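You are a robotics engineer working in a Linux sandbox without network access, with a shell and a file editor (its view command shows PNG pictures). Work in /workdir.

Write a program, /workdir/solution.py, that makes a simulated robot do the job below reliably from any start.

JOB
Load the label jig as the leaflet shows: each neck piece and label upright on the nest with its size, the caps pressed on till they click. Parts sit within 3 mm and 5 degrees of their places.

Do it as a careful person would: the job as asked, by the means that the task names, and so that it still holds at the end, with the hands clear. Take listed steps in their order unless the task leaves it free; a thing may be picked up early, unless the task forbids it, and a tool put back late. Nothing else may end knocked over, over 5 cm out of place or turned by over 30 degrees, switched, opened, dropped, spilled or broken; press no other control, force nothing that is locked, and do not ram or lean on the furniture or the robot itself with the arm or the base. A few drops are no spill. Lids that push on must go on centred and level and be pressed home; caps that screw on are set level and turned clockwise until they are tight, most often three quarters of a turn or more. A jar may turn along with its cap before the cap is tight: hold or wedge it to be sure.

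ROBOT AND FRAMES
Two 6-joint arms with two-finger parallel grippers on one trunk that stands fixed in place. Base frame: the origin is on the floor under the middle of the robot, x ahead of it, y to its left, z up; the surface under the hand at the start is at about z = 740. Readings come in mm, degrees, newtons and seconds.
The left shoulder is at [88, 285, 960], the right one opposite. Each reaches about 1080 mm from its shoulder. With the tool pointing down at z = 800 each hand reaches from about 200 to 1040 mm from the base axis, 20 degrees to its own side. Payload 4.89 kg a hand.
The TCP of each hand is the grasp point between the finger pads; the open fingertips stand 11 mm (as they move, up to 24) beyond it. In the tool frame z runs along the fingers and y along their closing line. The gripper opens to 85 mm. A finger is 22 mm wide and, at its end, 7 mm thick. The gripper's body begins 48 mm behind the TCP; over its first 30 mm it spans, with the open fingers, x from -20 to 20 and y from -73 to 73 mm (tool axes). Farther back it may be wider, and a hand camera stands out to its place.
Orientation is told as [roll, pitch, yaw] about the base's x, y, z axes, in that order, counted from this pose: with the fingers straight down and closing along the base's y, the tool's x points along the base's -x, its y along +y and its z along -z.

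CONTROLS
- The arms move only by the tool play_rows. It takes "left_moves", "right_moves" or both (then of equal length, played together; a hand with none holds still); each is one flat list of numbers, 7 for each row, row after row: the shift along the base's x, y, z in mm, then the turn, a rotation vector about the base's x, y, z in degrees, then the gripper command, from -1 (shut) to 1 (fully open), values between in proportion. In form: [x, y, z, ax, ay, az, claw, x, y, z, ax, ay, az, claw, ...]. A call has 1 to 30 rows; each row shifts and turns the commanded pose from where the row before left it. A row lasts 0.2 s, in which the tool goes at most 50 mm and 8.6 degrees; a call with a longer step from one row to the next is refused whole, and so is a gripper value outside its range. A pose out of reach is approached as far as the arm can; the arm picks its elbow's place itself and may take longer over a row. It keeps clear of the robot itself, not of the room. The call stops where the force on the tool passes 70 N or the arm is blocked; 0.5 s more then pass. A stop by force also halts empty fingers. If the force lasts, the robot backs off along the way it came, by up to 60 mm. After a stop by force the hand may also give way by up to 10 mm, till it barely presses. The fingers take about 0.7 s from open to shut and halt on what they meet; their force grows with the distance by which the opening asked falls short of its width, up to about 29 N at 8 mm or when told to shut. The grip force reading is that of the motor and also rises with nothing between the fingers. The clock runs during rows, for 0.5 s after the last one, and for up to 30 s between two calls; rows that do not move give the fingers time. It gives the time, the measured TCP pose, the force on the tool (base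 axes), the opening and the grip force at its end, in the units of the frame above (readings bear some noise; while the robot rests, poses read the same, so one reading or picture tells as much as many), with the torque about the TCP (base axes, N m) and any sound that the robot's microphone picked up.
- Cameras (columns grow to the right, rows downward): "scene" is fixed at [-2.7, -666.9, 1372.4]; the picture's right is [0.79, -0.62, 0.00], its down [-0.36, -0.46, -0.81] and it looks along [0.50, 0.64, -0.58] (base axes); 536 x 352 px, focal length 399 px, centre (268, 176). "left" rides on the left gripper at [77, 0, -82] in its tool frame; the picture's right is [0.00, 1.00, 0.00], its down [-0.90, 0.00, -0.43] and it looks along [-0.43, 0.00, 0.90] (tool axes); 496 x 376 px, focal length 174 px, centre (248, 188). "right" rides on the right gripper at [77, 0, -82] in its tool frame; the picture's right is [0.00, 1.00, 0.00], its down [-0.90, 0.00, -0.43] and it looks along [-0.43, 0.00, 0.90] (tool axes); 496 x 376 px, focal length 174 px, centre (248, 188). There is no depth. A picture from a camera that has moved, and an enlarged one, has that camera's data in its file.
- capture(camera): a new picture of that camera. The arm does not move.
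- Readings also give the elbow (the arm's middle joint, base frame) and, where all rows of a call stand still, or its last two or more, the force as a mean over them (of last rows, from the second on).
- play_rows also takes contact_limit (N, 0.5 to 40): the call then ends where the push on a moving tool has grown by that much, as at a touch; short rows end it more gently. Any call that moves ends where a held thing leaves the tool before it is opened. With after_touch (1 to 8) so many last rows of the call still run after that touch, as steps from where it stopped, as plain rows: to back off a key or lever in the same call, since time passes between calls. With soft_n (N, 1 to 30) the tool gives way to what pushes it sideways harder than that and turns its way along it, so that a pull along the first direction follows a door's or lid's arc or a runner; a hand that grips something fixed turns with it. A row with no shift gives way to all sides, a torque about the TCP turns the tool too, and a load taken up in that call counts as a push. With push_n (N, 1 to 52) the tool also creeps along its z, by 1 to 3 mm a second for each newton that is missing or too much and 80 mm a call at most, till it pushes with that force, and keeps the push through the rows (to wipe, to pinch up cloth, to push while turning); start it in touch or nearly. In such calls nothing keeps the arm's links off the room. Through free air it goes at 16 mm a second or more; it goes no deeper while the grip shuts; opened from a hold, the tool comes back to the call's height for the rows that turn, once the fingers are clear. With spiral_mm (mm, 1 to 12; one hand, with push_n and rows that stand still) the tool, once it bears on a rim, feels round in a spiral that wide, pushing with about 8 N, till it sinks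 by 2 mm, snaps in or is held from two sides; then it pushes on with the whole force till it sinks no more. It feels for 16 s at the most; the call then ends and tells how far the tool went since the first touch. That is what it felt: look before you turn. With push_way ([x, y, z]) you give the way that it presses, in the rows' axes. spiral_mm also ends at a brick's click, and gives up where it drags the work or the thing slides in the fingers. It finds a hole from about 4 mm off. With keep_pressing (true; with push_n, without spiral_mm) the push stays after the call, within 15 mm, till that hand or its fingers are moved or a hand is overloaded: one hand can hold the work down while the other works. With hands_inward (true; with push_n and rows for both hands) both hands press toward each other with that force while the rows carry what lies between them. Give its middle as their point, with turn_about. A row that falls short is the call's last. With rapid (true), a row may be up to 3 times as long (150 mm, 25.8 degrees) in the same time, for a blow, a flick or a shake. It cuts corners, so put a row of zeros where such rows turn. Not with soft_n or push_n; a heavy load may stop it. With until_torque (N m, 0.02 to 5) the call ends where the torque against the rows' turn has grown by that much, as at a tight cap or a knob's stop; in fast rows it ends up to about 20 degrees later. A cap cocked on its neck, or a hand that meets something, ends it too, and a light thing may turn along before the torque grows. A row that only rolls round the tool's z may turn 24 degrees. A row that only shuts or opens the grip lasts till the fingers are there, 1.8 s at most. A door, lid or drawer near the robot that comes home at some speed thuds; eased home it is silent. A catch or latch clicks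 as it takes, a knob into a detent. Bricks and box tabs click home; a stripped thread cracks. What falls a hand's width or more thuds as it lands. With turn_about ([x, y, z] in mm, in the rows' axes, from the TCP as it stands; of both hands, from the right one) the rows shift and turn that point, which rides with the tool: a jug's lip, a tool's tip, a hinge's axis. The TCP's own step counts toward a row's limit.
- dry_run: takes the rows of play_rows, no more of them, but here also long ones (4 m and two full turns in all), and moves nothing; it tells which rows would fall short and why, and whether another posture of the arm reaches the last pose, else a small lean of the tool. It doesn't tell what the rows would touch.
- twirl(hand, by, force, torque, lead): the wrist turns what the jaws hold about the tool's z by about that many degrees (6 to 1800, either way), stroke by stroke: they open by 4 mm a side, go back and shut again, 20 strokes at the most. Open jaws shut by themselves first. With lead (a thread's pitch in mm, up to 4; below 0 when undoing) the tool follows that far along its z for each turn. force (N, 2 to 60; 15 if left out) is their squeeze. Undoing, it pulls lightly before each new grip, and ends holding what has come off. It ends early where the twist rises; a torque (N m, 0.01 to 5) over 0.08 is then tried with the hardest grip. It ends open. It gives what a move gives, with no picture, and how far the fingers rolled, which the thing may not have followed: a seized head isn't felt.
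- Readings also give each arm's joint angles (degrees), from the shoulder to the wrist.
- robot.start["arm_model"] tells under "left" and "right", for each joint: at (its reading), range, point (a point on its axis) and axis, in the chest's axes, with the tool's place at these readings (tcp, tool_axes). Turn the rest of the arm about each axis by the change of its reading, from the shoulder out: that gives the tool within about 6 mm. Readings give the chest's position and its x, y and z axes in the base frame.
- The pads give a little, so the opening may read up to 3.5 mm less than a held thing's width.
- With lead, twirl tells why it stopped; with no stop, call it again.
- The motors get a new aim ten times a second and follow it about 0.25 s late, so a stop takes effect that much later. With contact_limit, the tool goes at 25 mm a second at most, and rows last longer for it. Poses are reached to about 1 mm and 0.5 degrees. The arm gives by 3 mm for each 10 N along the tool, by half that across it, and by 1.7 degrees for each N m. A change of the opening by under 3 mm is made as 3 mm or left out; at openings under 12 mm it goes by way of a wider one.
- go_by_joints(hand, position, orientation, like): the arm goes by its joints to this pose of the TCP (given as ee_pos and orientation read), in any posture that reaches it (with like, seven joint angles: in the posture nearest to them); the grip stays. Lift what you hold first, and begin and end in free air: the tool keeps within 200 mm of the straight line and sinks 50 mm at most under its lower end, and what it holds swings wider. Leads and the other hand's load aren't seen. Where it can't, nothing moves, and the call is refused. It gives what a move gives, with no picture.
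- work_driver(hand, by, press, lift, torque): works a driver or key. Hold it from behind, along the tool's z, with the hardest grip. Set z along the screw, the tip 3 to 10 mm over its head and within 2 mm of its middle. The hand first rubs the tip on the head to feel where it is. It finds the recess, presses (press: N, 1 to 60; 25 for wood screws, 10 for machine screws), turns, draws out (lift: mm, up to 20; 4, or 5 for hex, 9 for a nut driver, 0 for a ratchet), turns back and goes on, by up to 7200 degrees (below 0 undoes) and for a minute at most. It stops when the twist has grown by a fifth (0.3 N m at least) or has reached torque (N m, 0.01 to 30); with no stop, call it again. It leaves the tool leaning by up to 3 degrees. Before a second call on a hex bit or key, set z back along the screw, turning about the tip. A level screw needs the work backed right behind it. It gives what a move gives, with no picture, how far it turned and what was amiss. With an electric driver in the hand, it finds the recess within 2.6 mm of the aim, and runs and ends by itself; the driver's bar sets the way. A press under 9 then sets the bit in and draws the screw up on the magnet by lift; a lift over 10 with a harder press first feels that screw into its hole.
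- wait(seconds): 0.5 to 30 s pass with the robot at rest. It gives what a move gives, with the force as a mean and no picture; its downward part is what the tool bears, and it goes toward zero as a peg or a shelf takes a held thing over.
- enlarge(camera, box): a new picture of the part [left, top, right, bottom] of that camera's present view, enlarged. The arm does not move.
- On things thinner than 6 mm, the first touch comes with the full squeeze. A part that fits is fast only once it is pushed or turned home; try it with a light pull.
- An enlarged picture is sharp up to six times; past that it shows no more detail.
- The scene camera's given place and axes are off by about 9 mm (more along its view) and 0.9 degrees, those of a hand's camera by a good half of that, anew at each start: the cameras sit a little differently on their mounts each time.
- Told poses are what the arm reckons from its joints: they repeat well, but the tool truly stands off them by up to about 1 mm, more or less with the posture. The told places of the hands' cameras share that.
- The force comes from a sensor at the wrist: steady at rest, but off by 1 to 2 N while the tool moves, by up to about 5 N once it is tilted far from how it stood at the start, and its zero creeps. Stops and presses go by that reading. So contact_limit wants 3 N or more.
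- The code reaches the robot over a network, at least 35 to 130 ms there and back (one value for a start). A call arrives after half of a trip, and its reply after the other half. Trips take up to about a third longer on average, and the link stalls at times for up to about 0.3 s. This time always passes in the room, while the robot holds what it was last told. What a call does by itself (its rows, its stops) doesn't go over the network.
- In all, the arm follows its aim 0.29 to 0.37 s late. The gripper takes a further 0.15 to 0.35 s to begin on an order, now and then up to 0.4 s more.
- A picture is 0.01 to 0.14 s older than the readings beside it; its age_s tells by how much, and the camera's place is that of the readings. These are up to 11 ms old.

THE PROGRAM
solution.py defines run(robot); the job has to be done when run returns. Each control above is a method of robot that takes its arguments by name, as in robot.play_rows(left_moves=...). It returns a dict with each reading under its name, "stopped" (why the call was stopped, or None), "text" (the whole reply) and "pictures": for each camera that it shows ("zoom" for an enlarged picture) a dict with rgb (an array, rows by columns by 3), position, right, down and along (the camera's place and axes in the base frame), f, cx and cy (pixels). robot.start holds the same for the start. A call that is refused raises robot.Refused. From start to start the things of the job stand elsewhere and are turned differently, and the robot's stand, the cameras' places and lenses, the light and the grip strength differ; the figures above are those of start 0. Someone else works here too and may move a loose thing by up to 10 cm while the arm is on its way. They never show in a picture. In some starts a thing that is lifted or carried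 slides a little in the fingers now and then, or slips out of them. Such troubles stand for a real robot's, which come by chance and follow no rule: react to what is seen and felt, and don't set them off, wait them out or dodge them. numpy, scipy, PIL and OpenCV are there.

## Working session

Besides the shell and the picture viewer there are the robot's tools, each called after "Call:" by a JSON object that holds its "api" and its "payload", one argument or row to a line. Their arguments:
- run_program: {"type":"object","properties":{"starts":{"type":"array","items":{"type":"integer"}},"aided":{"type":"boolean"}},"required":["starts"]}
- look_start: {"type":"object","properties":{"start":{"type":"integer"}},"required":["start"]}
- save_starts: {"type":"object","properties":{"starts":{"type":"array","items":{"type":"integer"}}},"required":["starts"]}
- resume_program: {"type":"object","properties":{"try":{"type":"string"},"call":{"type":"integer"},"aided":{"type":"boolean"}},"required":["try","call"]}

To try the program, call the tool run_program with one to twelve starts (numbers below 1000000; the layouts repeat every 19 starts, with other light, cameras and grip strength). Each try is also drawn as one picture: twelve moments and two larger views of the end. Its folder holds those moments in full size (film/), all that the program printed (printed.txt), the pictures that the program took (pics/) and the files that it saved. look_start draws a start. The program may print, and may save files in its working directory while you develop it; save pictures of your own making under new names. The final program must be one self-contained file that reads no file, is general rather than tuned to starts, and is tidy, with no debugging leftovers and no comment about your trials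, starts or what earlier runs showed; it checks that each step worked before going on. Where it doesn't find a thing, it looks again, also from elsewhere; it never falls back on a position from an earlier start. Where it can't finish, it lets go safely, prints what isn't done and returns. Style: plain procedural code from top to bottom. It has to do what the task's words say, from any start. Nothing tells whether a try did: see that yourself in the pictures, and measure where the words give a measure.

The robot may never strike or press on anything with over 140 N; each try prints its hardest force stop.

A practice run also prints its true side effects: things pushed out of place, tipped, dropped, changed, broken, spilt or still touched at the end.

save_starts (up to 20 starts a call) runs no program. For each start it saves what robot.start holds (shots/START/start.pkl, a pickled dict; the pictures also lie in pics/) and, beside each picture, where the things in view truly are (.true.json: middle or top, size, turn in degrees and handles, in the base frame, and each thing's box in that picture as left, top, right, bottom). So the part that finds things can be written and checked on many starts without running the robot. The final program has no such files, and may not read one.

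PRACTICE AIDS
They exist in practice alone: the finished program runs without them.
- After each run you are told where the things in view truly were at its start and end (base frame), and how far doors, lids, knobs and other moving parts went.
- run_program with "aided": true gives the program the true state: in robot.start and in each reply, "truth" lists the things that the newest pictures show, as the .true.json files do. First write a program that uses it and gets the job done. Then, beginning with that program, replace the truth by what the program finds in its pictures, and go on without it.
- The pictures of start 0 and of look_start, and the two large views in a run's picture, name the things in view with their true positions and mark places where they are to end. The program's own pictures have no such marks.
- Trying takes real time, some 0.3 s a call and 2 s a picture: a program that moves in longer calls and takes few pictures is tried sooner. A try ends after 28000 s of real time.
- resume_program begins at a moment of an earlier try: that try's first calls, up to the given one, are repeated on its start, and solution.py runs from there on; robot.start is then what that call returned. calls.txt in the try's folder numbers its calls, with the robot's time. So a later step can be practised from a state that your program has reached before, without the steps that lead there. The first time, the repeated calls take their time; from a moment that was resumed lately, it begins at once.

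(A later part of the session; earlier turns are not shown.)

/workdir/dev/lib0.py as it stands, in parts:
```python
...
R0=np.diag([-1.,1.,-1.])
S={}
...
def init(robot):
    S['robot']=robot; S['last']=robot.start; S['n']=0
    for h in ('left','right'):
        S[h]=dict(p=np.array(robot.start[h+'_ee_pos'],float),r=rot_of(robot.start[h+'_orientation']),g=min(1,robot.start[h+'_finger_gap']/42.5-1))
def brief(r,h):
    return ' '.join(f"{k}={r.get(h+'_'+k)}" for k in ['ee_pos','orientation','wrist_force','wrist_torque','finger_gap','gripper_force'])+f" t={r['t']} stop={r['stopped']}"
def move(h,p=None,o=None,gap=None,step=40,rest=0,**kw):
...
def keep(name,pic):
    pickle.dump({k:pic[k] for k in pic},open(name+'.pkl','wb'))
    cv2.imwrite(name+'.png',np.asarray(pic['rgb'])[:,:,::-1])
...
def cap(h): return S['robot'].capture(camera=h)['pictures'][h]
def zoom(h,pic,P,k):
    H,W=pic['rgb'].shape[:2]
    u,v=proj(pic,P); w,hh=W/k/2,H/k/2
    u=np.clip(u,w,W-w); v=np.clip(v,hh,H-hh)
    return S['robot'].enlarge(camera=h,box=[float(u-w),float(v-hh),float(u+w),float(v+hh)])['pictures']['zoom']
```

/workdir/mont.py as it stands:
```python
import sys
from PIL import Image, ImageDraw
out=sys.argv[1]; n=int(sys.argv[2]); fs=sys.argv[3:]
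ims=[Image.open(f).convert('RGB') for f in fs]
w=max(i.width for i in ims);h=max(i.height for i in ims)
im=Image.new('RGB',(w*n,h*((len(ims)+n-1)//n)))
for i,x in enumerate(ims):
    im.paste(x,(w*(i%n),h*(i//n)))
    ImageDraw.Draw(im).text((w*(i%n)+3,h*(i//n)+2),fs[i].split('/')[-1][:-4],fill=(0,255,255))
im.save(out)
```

View /workdir/m1.png

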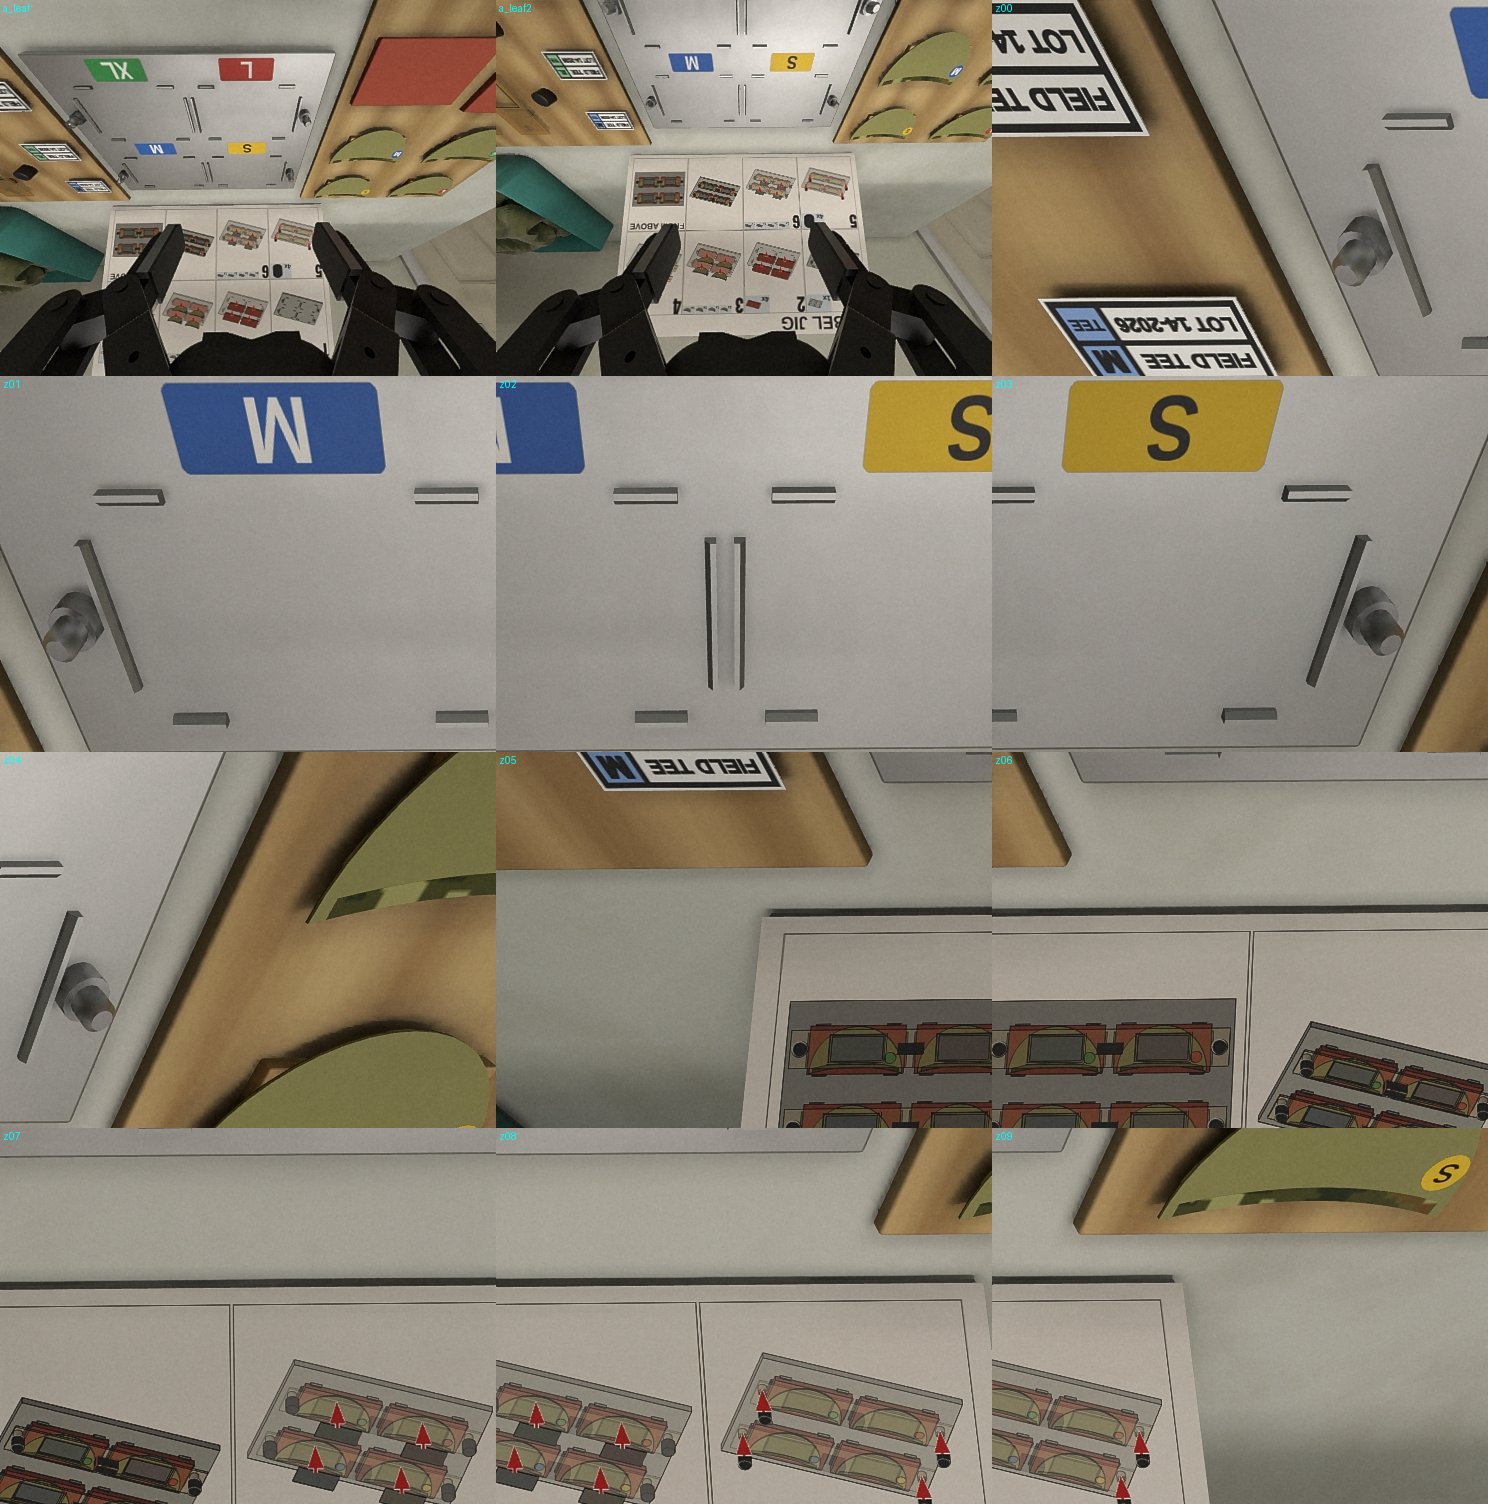

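```bash
cd /workdir; cat > dev/e1.py <<'E'
def run(robot):
    init(robot)
    move('right',[500,-400,1000],[0,0,0])
    move('left',[560,60,950],[0,-25,0])
    i=0
    move('left',[740,-120,880],[0,-30,0],rest=2)
    pic=cap('left'); keep('a1',pic)
    for P in ([800,-130,815],[800,-45,815]):
        keep(f'z{i:02d}',zoom('left',pic,P,3.2)); i+=1
    for P in ([800,-150,825],[800,-105,825],[800,-150,800],[800,-105,800]):
        keep(f'z{i:02d}',zoom('left',pic,P,6)); i+=1
    move('left',[740,50,880],[0,-30,0],rest=2)
    pic=cap('left'); keep('a2',pic)
    for P in ([800,130,815],[800,45,815]):
        keep(f'z{i:02d}',zoom('left',pic,P,3.2)); i+=1
    # top views
    move('left',[600,50,900],[0,20,0],rest=2)
    move('left',[600,0,880],[0,25.5,0],rest=2)
    pic=cap('left'); keep('b_plate',pic)
    for P in ([640,70,750],[640,-70,750],[550,70,750],[550,-70,750]):
        keep(f'p{i:02d}',zoom('left',pic,P,3.5)); i+=1
    move('left',[650,295,850],[0,25.5,0],rest=2)
    pic=cap('left'); keep('b_neck',pic)
    for P in ([685,227,756],[602,227,756],[685,363,756],[602,363,756]):
        keep(f'n{i:02d}',zoom('left',pic,P,3.5)); i+=1
    move('left',[560,295,830],[0,-40,0],rest=2)
    move('left',[560,295,800],[0,-45,0],rest=2)
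    pic=cap('left'); keep('b_neck2',pic)
    for P in ([685,227,756],[602,227,756],[685,363,756],[602,363,756]):
        keep(f'n{i:02d}',zoom('left',pic,P,5)); i+=1
    move('left',[560,295,900],[0,0,0],rest=2)
    move('right',[560,-300,880],[0,25.5,0],rest=2)
    pic=cap('right'); keep('c_guide',pic)
    for P in ([660,-325,760],[560,-325,760],[460,-325,760],[640,-264,760],[605,-197,755],[535,-197,755]):
        keep(f'g{i:02d}',zoom('right',pic,P,4)); i+=1
    move('right',[500,-300,880],[0,0,0])
    move('right',[400,-260,830],[0,-45,0],rest=2)
    move('right',[400,-260,775],[0,-50,0],rest=2)
    pic=cap('right'); keep('c_guide2',pic)
    for P in ([440,-325,760],[560,-325,760],[465,-197,755],[410,-230,750],[480,-265,755]):
        keep(f'g{i:02d}',zoom('right',pic,P,5)); i+=1
    move('right',[400,-260,900],[0,0,0],rest=2)
E
cat dev/lib0.py dev/e1.py > solution.py
```

```text
(no output)
```

Call:
{"api": "run_program", "payload": {
  "starts": [10]
}}

```text
start 10: the program ran to its end; ended at 33 s after 53 calls; force stops 0; side effects: none; picture: runs/004_start10/film.png
truly, at the start (base frame, mm): label jig plate middle [595.0, 0.0, 757.0], turned -90.0 degrees; silicone pad middle [528.0, 356.0, 752.0], turned 88.0 degrees; small neck piece middle [685.0, 227.0, 756.0], turned -90.0 degrees; small neck label middle [535.0, -197.0, 755.0], turned -90.0 degrees; silicone pad middle [518.0, 226.0, 752.0], turned -90.0 degrees; medium neck piece middle [602.0, 227.0, 756.0], turned -90.0 degrees; medium neck label middle [675.0, -197.0, 755.0], turned -90.0 degrees; silicone pad middle [431.0, 397.0, 752.0], turned 105.0 degrees; large neck piece middle [685.0, 363.0, 756.0], turned -90.0 degrees; large neck label middle [465.0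, -197.0, 755.0], turned -90.0 degrees; silicone pad middle [390.0, 210.0, 751.0], turned 85.0 degrees; extra large neck piece middle [602.0, 363.0, 756.0], turned -90.0 degrees; extra large neck label middle [605.0, -197.0, 755.0], turned -90.0 degrees; window guide middle [560.0, -325.0, 765.0], turned 0.0 degrees; window guide middle [560.0, -400.0, 765.0], turned 0.0 degrees; clamp cap middle [640.0, -264.0, 756.0], turned -90.0 degrees
truly, at the end (base frame, mm): label jig plate middle [595.0, 0.0, 757.0], turned -90.0 degrees; silicone pad middle [528.0, 356.0, 752.0], turned 88.0 degrees; small neck piece middle [685.0, 227.0, 756.0], turned -90.0 degrees; small neck label middle [535.0, -197.0, 755.0], turned -90.0 degrees; silicone pad middle [518.0, 226.0, 752.0], turned -90.0 degrees; medium neck piece middle [602.0, 227.0, 756.0], turned -90.0 degrees; medium neck label middle [675.0, -197.0, 755.0], turned -90.0 degrees; silicone pad middle [431.0, 397.0, 752.0], turned 105.0 degrees; large neck piece middle [685.0, 363.0, 756.0], turned -90.0 degrees; large neck label middle [465.0, -197.0, 755.0], turned -90.0 degrees; silicone pad middle [390.0, 210.0, 751.0], turned 85.0 degrees; extra large neck piece middle [602.0, 363.0, 756.0], turned -90.0 degrees; extra large neck label middle [605.0, -197.0, 755.0], turned -90.0 degrees; window guide middle [560.0, -325.0, 765.0], turned 0.0 degrees; window guide middle [560.0, -400.0, 765.0], turned 0.0 degrees; clamp cap middle [640.0, -264.0, 756.0], turned -90.0 degrees
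```

```bash
cd /workdir; R=runs/004_start10; python3 - <<'E'
from PIL import Image
import glob
for f in glob.glob('runs/004_start10/[az]*.png'):
    Image.open(f).rotate(180).save(f)
E
python3 mont.py m1.png 3 $R/a*.png $R/z*.png; python3 mont.py m2.png 3 $R/b*.png $R/p[0-9]*.png $R/n*.png;  python3 mont.py m3.png 3 $R/c_*.png $R/g*.png
```

```text
(no output)
```

View /workdir/m1.png

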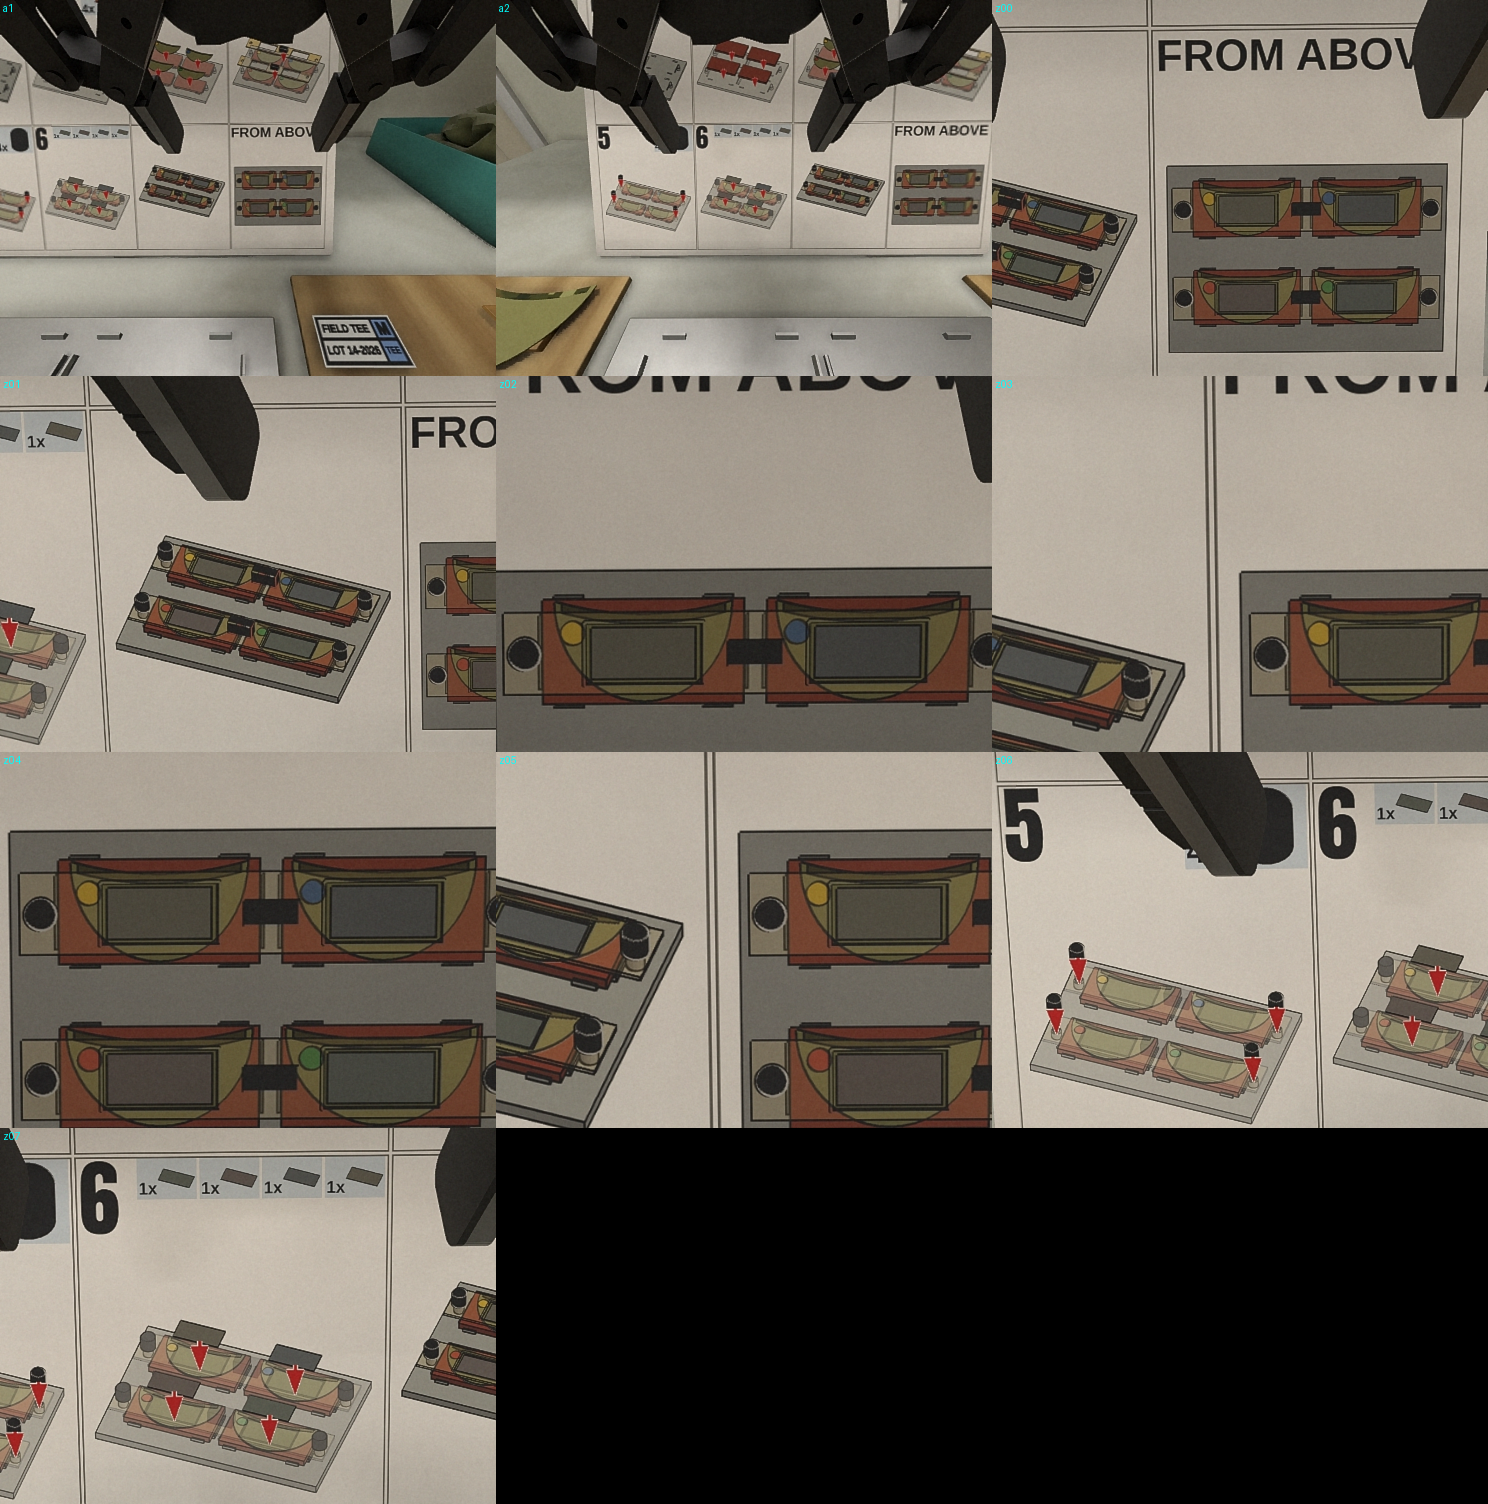

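View /workdir/m2.png

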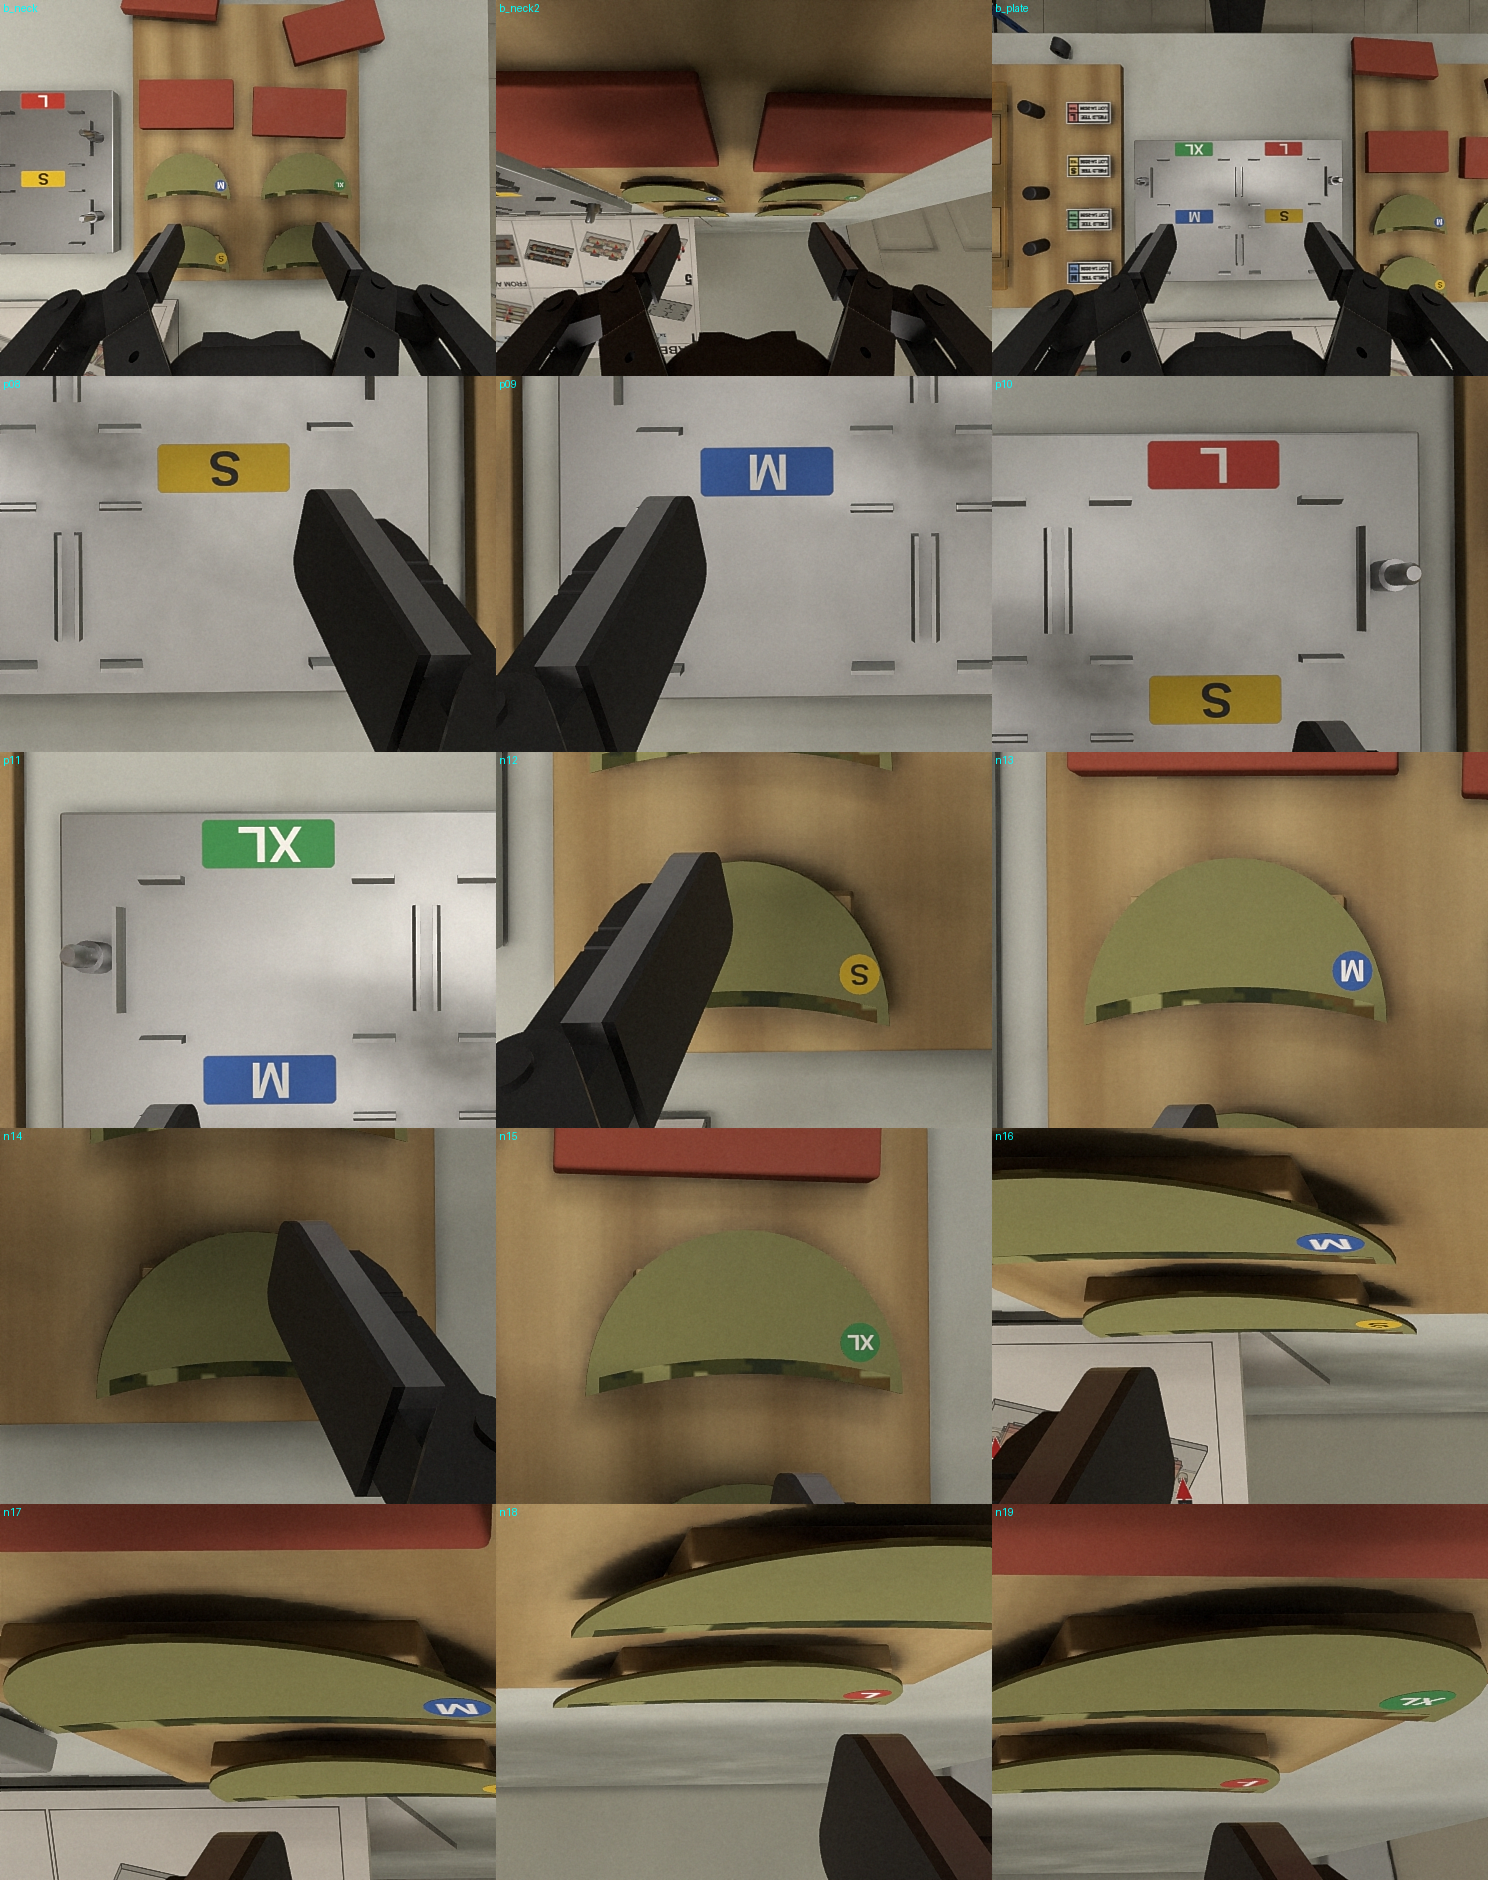

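View /workdir/m3.png

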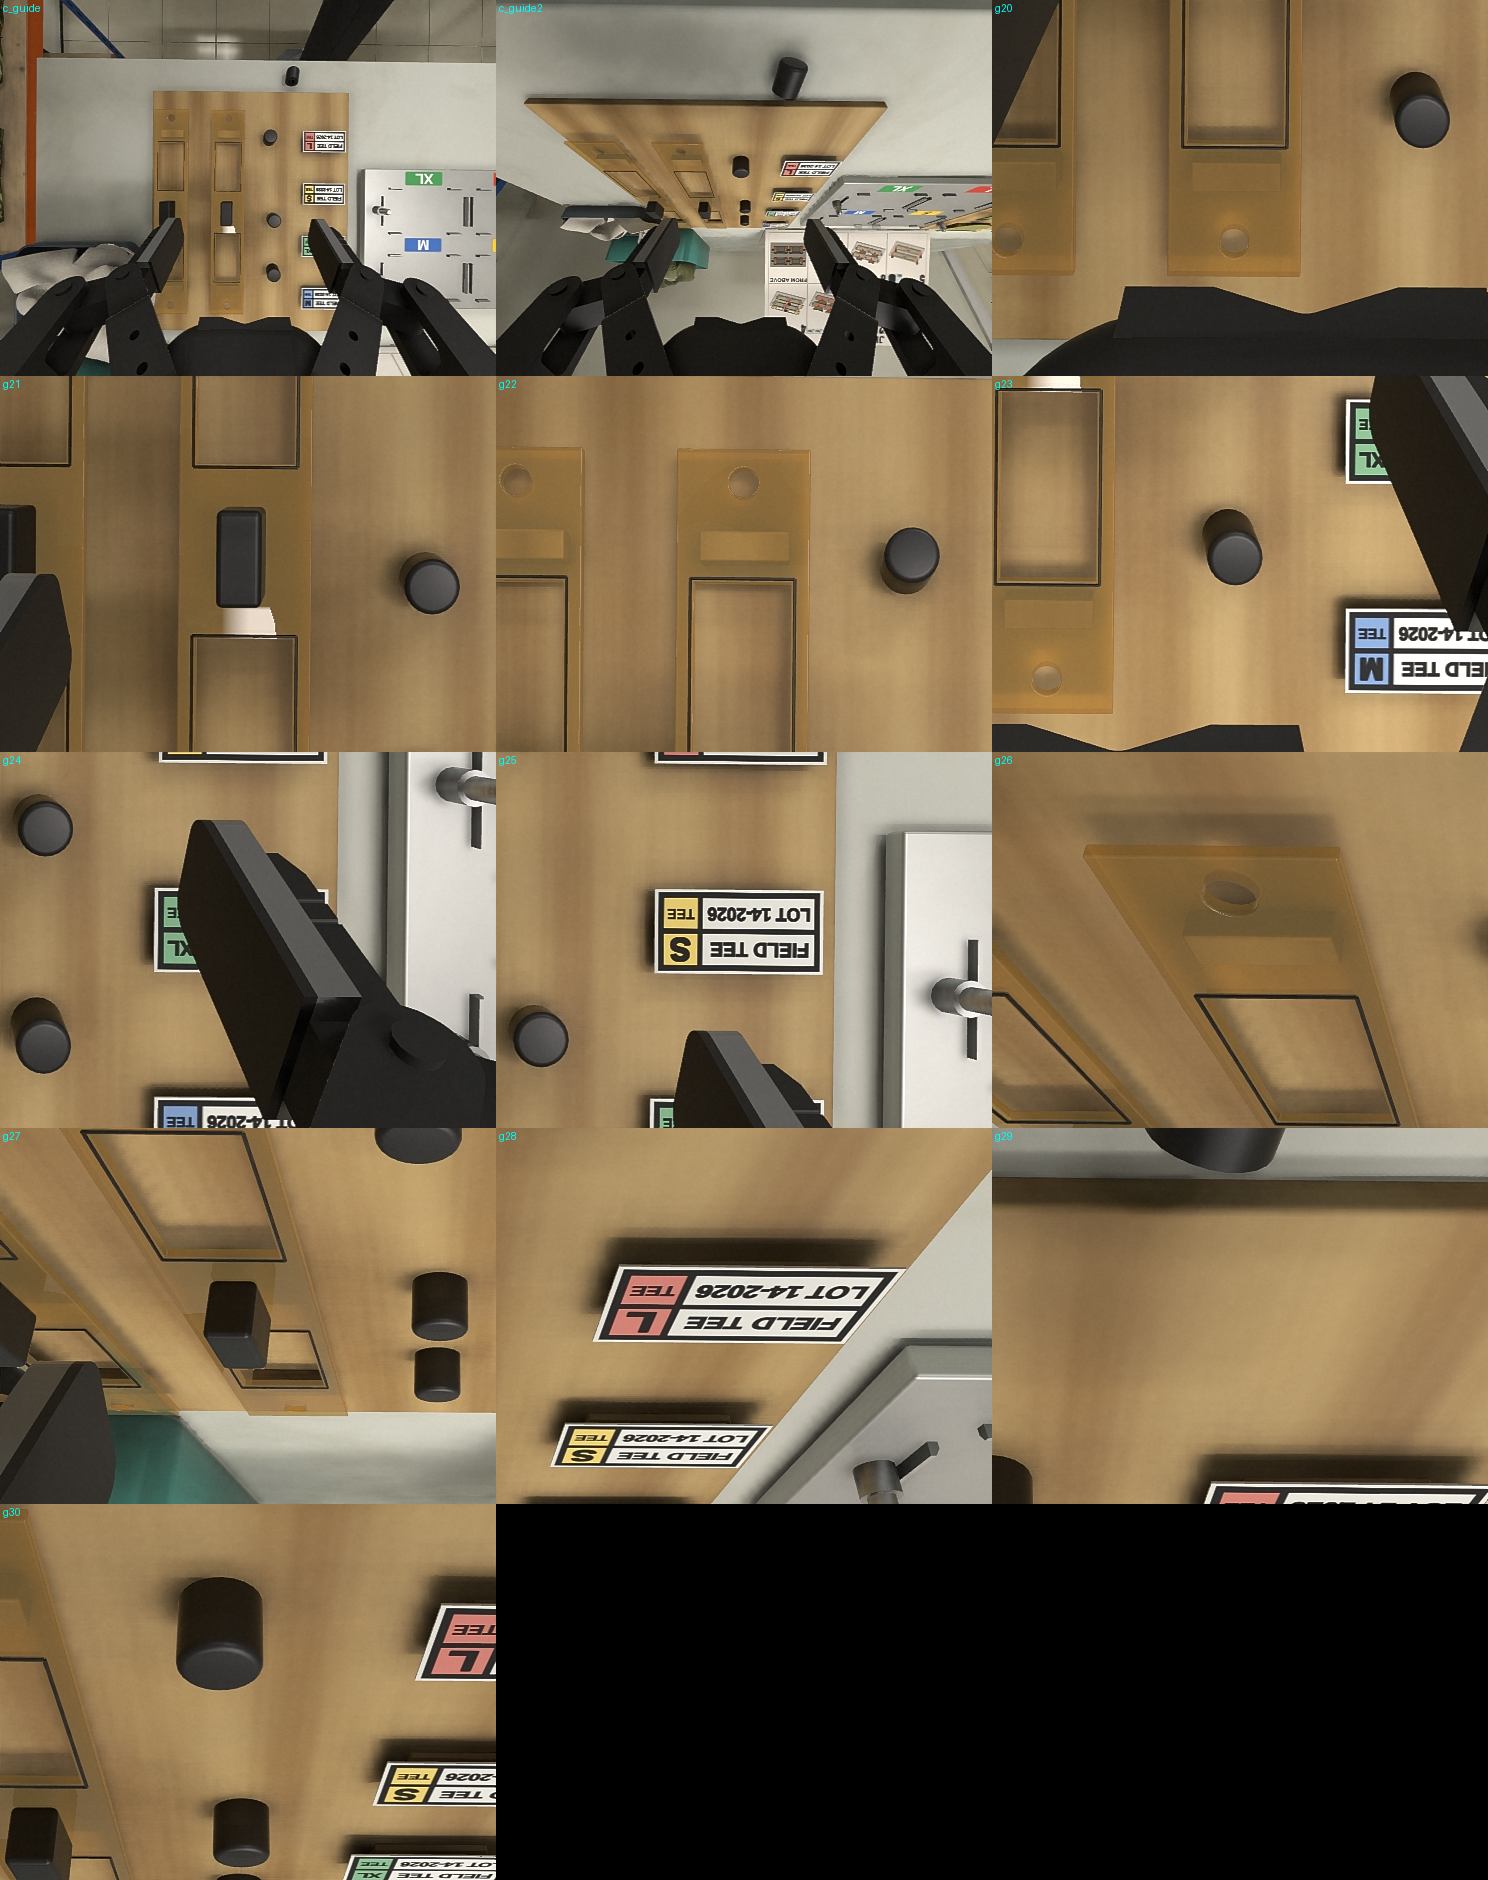

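```bash
cd /workdir; cat > dev/e1.py <<'E'
CAM=np.array([77.,0,-82.]); AL=np.array([-0.4319,0,0.9019])
def view(h,target,dist,yaw,pitch,roll=0):
    r=Rot.from_euler('z',yaw,degrees=True)*Rot.from_euler('y',pitch,degrees=True)*Rot.from_euler('x',roll,degrees=True)
    M=r.as_matrix()@R0
    look=Rot.from_euler('y',-12,degrees=True).apply(AL) if False else AL
    d=M@np.array([-np.sin(np.radians(10)),0,np.cos(np.radians(10))])
    c=np.array(target)-dist*d
    rep=move(h,c-M@CAM,r,rest=3)
    print(brief(rep,h))
    return rep
def run(robot):
    init(robot)
    P=np.array([495,-100,750.])
    for h,o,s in (('left','right',-1),('right','left',1)):
        move(o,[450,s*480,1050],[0,0,0])
        move(h,[450,-100,1000],[0,0,0])
        for i,(d,y,p,r) in enumerate([(300,0,10,0),(200,0,0,0),(200,90,0,0),(200,-90,0,0),(200,-90,25,0),(200,0,25,0),(200,0,10,20),(200,0,10,-20),(200,90,25,0),(170,45,0,0),(170,-45,0,0)]):
            rep=view(h,P+[-25,0,0],d,y,p,r)
            pic=cap(h); 
            z=zoom(h,pic,P+[-30,0,0],1.7)
            z['ee']=rep[h+'_ee_pos']; z['ori']=rep[h+'_orientation']
            keep(f'{h}{i:02d}',z)
        move(h,[450,-100,1000],[0,0,0])
    h='right'
    move(h,[330,-100,800],[0,0,0])
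    for gap in (85,70,60,50,40,30,18,0):
        move(h,[330,-100,775],gap=gap,rest=5)
        rep=move(h,[330,-100,745],step=2,contact_limit=3)
        print(gap,brief(rep,h))
        rep=robot.wait(seconds=0.5); print('   ',brief(rep,h))
        rep=move(h,S[h]['p']+[0,0,10]);print('   ',brief(rep,h),S[h]['p'])
    move(h,[330,-100,900])
E
cat dev/lib0.py dev/e1.py > solution.py; cat runs/004_start10/pics/*right.json | tail -c 250
```

```text
], "f": 174.0, "cx": 248.0, "cy": 188.0, "age_s": 0.039}{"position": [309.9, -267.8, 859.6], "right": [0.0001, 1.0, -0.0001], "down": [0.4771, 0.0001, 0.8789], "along": [0.8789, -0.0002, -0.4771], "f": 174.0, "cx": 248.0, "cy": 188.0, "age_s": 0.028}
```

Call:
{"api": "run_program", "payload": {
  "starts": [4]
}}

```text
start 4: the program ran to its end; ended at 147 s after 106 calls; force stops 0; side effects: none; picture: runs/005_start4/film.png
truly, at the start (base frame, mm): label jig plate middle [495.0, -100.0, 757.0], turned -90.0 degrees; silicone pad middle [418.0, 264.0, 752.0], turned -90.0 degrees; small neck piece middle [585.0, 127.0, 756.0], turned -90.0 degrees; small neck label middle [435.0, -297.0, 755.0], turned -90.0 degrees; silicone pad middle [418.0, 126.0, 752.0], turned -90.0 degrees; medium neck piece middle [502.0, 127.0, 756.0], turned -90.0 degrees; medium neck label middle [575.0, -297.0, 755.0], turned -90.0 degrees; silicone pad middle [332.0, 264.0, 752.0], turned -90.0 degrees; large neck piece middle [585.0, 263.0, 756.0], turned -90.0 degrees; large neck label middle [365.0, -297.0, 755.0], turned -90.0 degrees; silicone pad middle [332.0, 126.0, 752.0], turned -90.0 degrees; extra large neck piece middle [502.0, 263.0, 756.0], turned -90.0 degrees; extra large neck label middle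 [505.0, -297.0, 755.0], turned -90.0 degrees; window guide middle [460.0, -425.0, 765.0], turned 0.0 degrees; window guide middle [460.0, -500.0, 765.0], turned 0.0 degrees; clamp cap middle [623.0, -343.0, 756.0], turned -10.0 degrees
truly, at the end (base frame, mm): label jig plate middle [495.0, -100.0, 757.0], turned -90.0 degrees; silicone pad middle [418.0, 264.0, 752.0], turned -90.0 degrees; small neck piece middle [585.0, 127.0, 756.0], turned -90.0 degrees; small neck label middle [435.0, -297.0, 755.0], turned -90.0 degrees; silicone pad middle [418.0, 126.0, 752.0], turned -90.0 degrees; medium neck piece middle [502.0, 127.0, 756.0], turned -90.0 degrees; medium neck label middle [575.0, -297.0, 755.0], turned -90.0 degrees; silicone pad middle [332.0, 264.0, 752.0], turned -90.0 degrees; large neck piece middle [585.0, 263.0, 756.0], turned -90.0 degrees; large neck label middle [365.0, -297.0, 755.0], turned -90.0 degrees; silicone pad middle [332.0, 126.0, 752.0], turned -90.0 degrees; extra large neck piece middle [502.0, 263.0, 756.0], turned -90.0 degrees; extra large neck label middle [505.0, -297.0, 755.0], turned -90.0 degrees; window guide middle [460.0, -425.0, 765.0], turned 0.0 degrees; window guide middle [460.0, -500.0, 765.0], turned 0.0 degrees; clamp cap middle [623.0, -343.0, 756.0], turned -10.0 degrees
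s the tool got
    ee_pos=[330.1, -100.4, 762.4] orientation=[0.1, 0.1, -0.1] wrist_force=[0.1, -0.2, 1.1] wrist_torque=[0.02, 0.02, 0.01] finger_gap=40.3 gripper_force=0.0 t=125.2 stop=None
    ee_pos=[330.1, -100.2, 772.3] orientation=[0.1, 0.1, -0.1] wrist_force=[0.3, -0.2, 0.5] wrist_torque=[0.03, 0.04, -0.02] finger_gap=40.3 gripper_force=0.0 t=126.2 stop=None [ 330.2 -100.4  772.4]
30 ee_pos=[330.1, -100.1, 763.6] orientation=[0.1, 0.1, -0.1] wrist_force=[0.3, 0.1, 0.5] wrist_torque=[-0.02, 0.02, 0.01] finger_gap=30.4 gripper_force=0.1 t=130.5 stop=stopped in row 8 (right hand): the force on the tool changed by as much as was asked; the commanded pose now lies on the row's line, as far along as the tool got
    ee_pos=[330.1, -100.1, 763.6] orientation=[0.1, 0.1, -0.1] wrist_force=[0.1, 0.2, 0.5] wrist_torque=[-0.03, 0.02, 0.01] finger_gap=30.4 gripper_force=0.0 t=131.6 stop=None
    ee_pos=[329.9, -100.3, 773.5] orientation=[0.1, 0.1, -0.1] wrist_force=[0.5, -0.2, 0.5] wrist_torque=[0.01, 0.07, -0.01] finger_gap=30.4 gripper_force=0.0 t=132.6 stop=None [ 330.1 -100.1  773.6]
18 ee_pos=[330.3, -100.0, 764.3] orientation=[0.1, 0.1, -0.1] wrist_force=[0.4, 0.0, 1.1] wrist_torque=[0.0, 0.04, 0.0] finger_gap=18.3 gripper_force=0.1 t=136.8 stop=stopped in row 8 (right hand): the force on the tool changed by as much as was asked; the commanded pose now lies on the row's line, as far along as the tool got
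    ee_pos=[330.2, -100.0, 764.3] orientation=[0.1, 0.1, -0.1] wrist_force=[0.2, 0.0, 0.8] wrist_torque=[0.0, 0.03, -0.01] finger_gap=18.3 gripper_force=0.0 t=138.0 stop=None
    ee_pos=[329.7, -99.9, 774.0] orientation=[0.1, 0.1, -0.1] wrist_force=[0.0, 0.1, 0.6] wrist_torque=[-0.01, 0.02, -0.01] finger_gap=18.3 gripper_force=0.0 t=138.9 stop=None [ 330.3 -100.   774.3]
0 ee_pos=[329.9, -99.6, 764.0] orientation=[0.1, 0.1, -0.1] wrist_force=[0.2, 0.3, 0.6] wrist_torque=[-0.02, 0.04, 0.01] finger_gap=0.0 gripper_force=21.1 t=143.5 stop=stopped in row 8 (right hand): the force on the tool changed by as much as was asked; the commanded pose now lies on the row's line, as far along as the tool got
    ee_pos=[329.8, -99.6, 764.0] orientation=[0.1, 0.1, -0.1] wrist_force=[0.3, 0.0, 0.6] wrist_torque=[0.0, 0.04, 0.0] finger_gap=0.0 gripper_force=21.3 t=144.6 stop=None
    ee_pos=[329.5, -99.8, 773.9] orientation=[0.1, 0.1, -0.1] wrist_force=[0.0, -0.1, 0.3] wrist_torque=[0.01, 0.01, -0.01] finger_gap=0.0 gripper_force=21.2 t=145.6 stop=None [329.9 -99.6 774. ]
```

```bash
cd /workdir; R=runs/005_start4; cut -c1-150 $R/printed.txt | sed -n '1,22p' | cut -c1-70; grep -E '^[0-9]' $R/printed.txt | cut -c1-110;  python3 - <<'E'
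import glob
from PIL import Image
fs=sorted(glob.glob('runs/005_start4/right*.png'))+['runs/005_start4/left00.png']
im=Image.new('RGB',(330*4,250*3))
for i,f in enumerate(fs): im.paste(Image.open(f).resize((330,250)),(330*(i%4),250*(i//4)))
im.save('m1.png')
E
```

```text
ee_pos=[531.4, -99.9, 955.6] orientation=[-0.1, 9.9, 0.0] wrist_force=
ee_pos=[512.4, -99.7, 865.5] orientation=[-0.1, -0.1, 0.0] wrist_force
ee_pos=[470.2, -57.8, 865.2] orientation=[0.1, -0.2, 89.9] wrist_force
ee_pos=[470.6, -142.5, 865.2] orientation=[0.0, 0.2, -89.9] wrist_forc
ee_pos=[469.9, -187.6, 836.3] orientation=[0.0, 24.8, -90.0] wrist_for
ee_pos=[556.6, -101.0, 836.6] orientation=[-0.1, 24.9, -0.1] wrist_for
ee_pos=[531.0, -140.7, 849.4] orientation=[19.8, 10.1, 0.1] wrist_forc
ee_pos=[530.6, -62.4, 848.8] orientation=[-19.8, 10.1, -0.1] wrist_for
ee_pos=[469.7, -14.8, 835.7] orientation=[-0.3, 25.1, 89.6] wrist_forc
ee_pos=[503.7, -68.0, 835.1] orientation=[0.1, 0.0, 44.8] wrist_force=
ee_pos=[503.5, -134.7, 835.3] orientation=[-0.1, 0.0, -45.1] wrist_for
ee_pos=[531.2, -100.1, 954.9] orientation=[0.0, 10.1, 0.0] wrist_force
ee_pos=[512.4, -100.2, 865.3] orientation=[0.1, -0.2, 0.1] wrist_force
ee_pos=[470.3, -58.4, 864.7] orientation=[-0.1, -0.1, 89.9] wrist_forc
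ee_pos=[470.3, -143.5, 864.4] orientation=[0.0, 0.2, -90.1] wrist_forc
ee_pos=[470.7, -188.1, 835.9] orientation=[0.2, 24.9, -89.9] wrist_for
ee_pos=[556.7, -101.6, 835.8] orientation=[0.2, 24.9, 0.1] wrist_force
ee_pos=[530.2, -141.0, 849.2] orientation=[20.1, 10.0, 0.0] wrist_forc
ee_pos=[530.0, -62.4, 849.3] orientation=[-19.9, 9.7, -0.1] wrist_forc
ee_pos=[470.1, -15.4, 835.4] orientation=[0.0, 25.2, 90.0] wrist_force
ee_pos=[502.9, -68.0, 835.0] orientation=[0.1, 0.1, 45.1] wrist_force=
ee_pos=[503.6, -136.1, 834.8] orientation=[-0.1, 0.2, -44.8] wrist_for
85 ee_pos=[330.1, -101.7, 750.9] orientation=[0.0, 0.1, -0.1] wrist_force=[0.6, 0.4, 1.5] wrist_torque=[-0.03,
70 ee_pos=[329.6, -100.3, 756.1] orientation=[0.0, 0.1, -0.1] wrist_force=[0.1, -0.2, 1.4] wrist_torque=[0.03,
60 ee_pos=[330.1, -99.7, 758.9] orientation=[0.0, 0.1, -0.1] wrist_force=[0.4, -0.1, 1.0] wrist_torque=[0.0, 0
50 ee_pos=[330.1, -99.9, 760.9] orientation=[0.0, 0.1, -0.1] wrist_force=[0.4, -0.1, 1.1] wrist_torque=[0.01, 
40 ee_pos=[330.2, -100.4, 762.4] orientation=[0.0, 0.1, -0.1] wrist_force=[0.4, -0.4, 1.2] wrist_torque=[0.03,
30 ee_pos=[330.1, -100.1, 763.6] orientation=[0.1, 0.1, -0.1] wrist_force=[0.3, 0.1, 0.5] wrist_torque=[-0.02,
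18 ee_pos=[330.3, -100.0, 764.3] orientation=[0.1, 0.1, -0.1] wrist_force=[0.4, 0.0, 1.1] wrist_torque=[0.0, 0
0 ee_pos=[329.9, -99.6, 764.0] orientation=[0.1, 0.1, -0.1] wrist_force=[0.2, 0.3, 0.6] wrist_torque=[-0.02, 0
```

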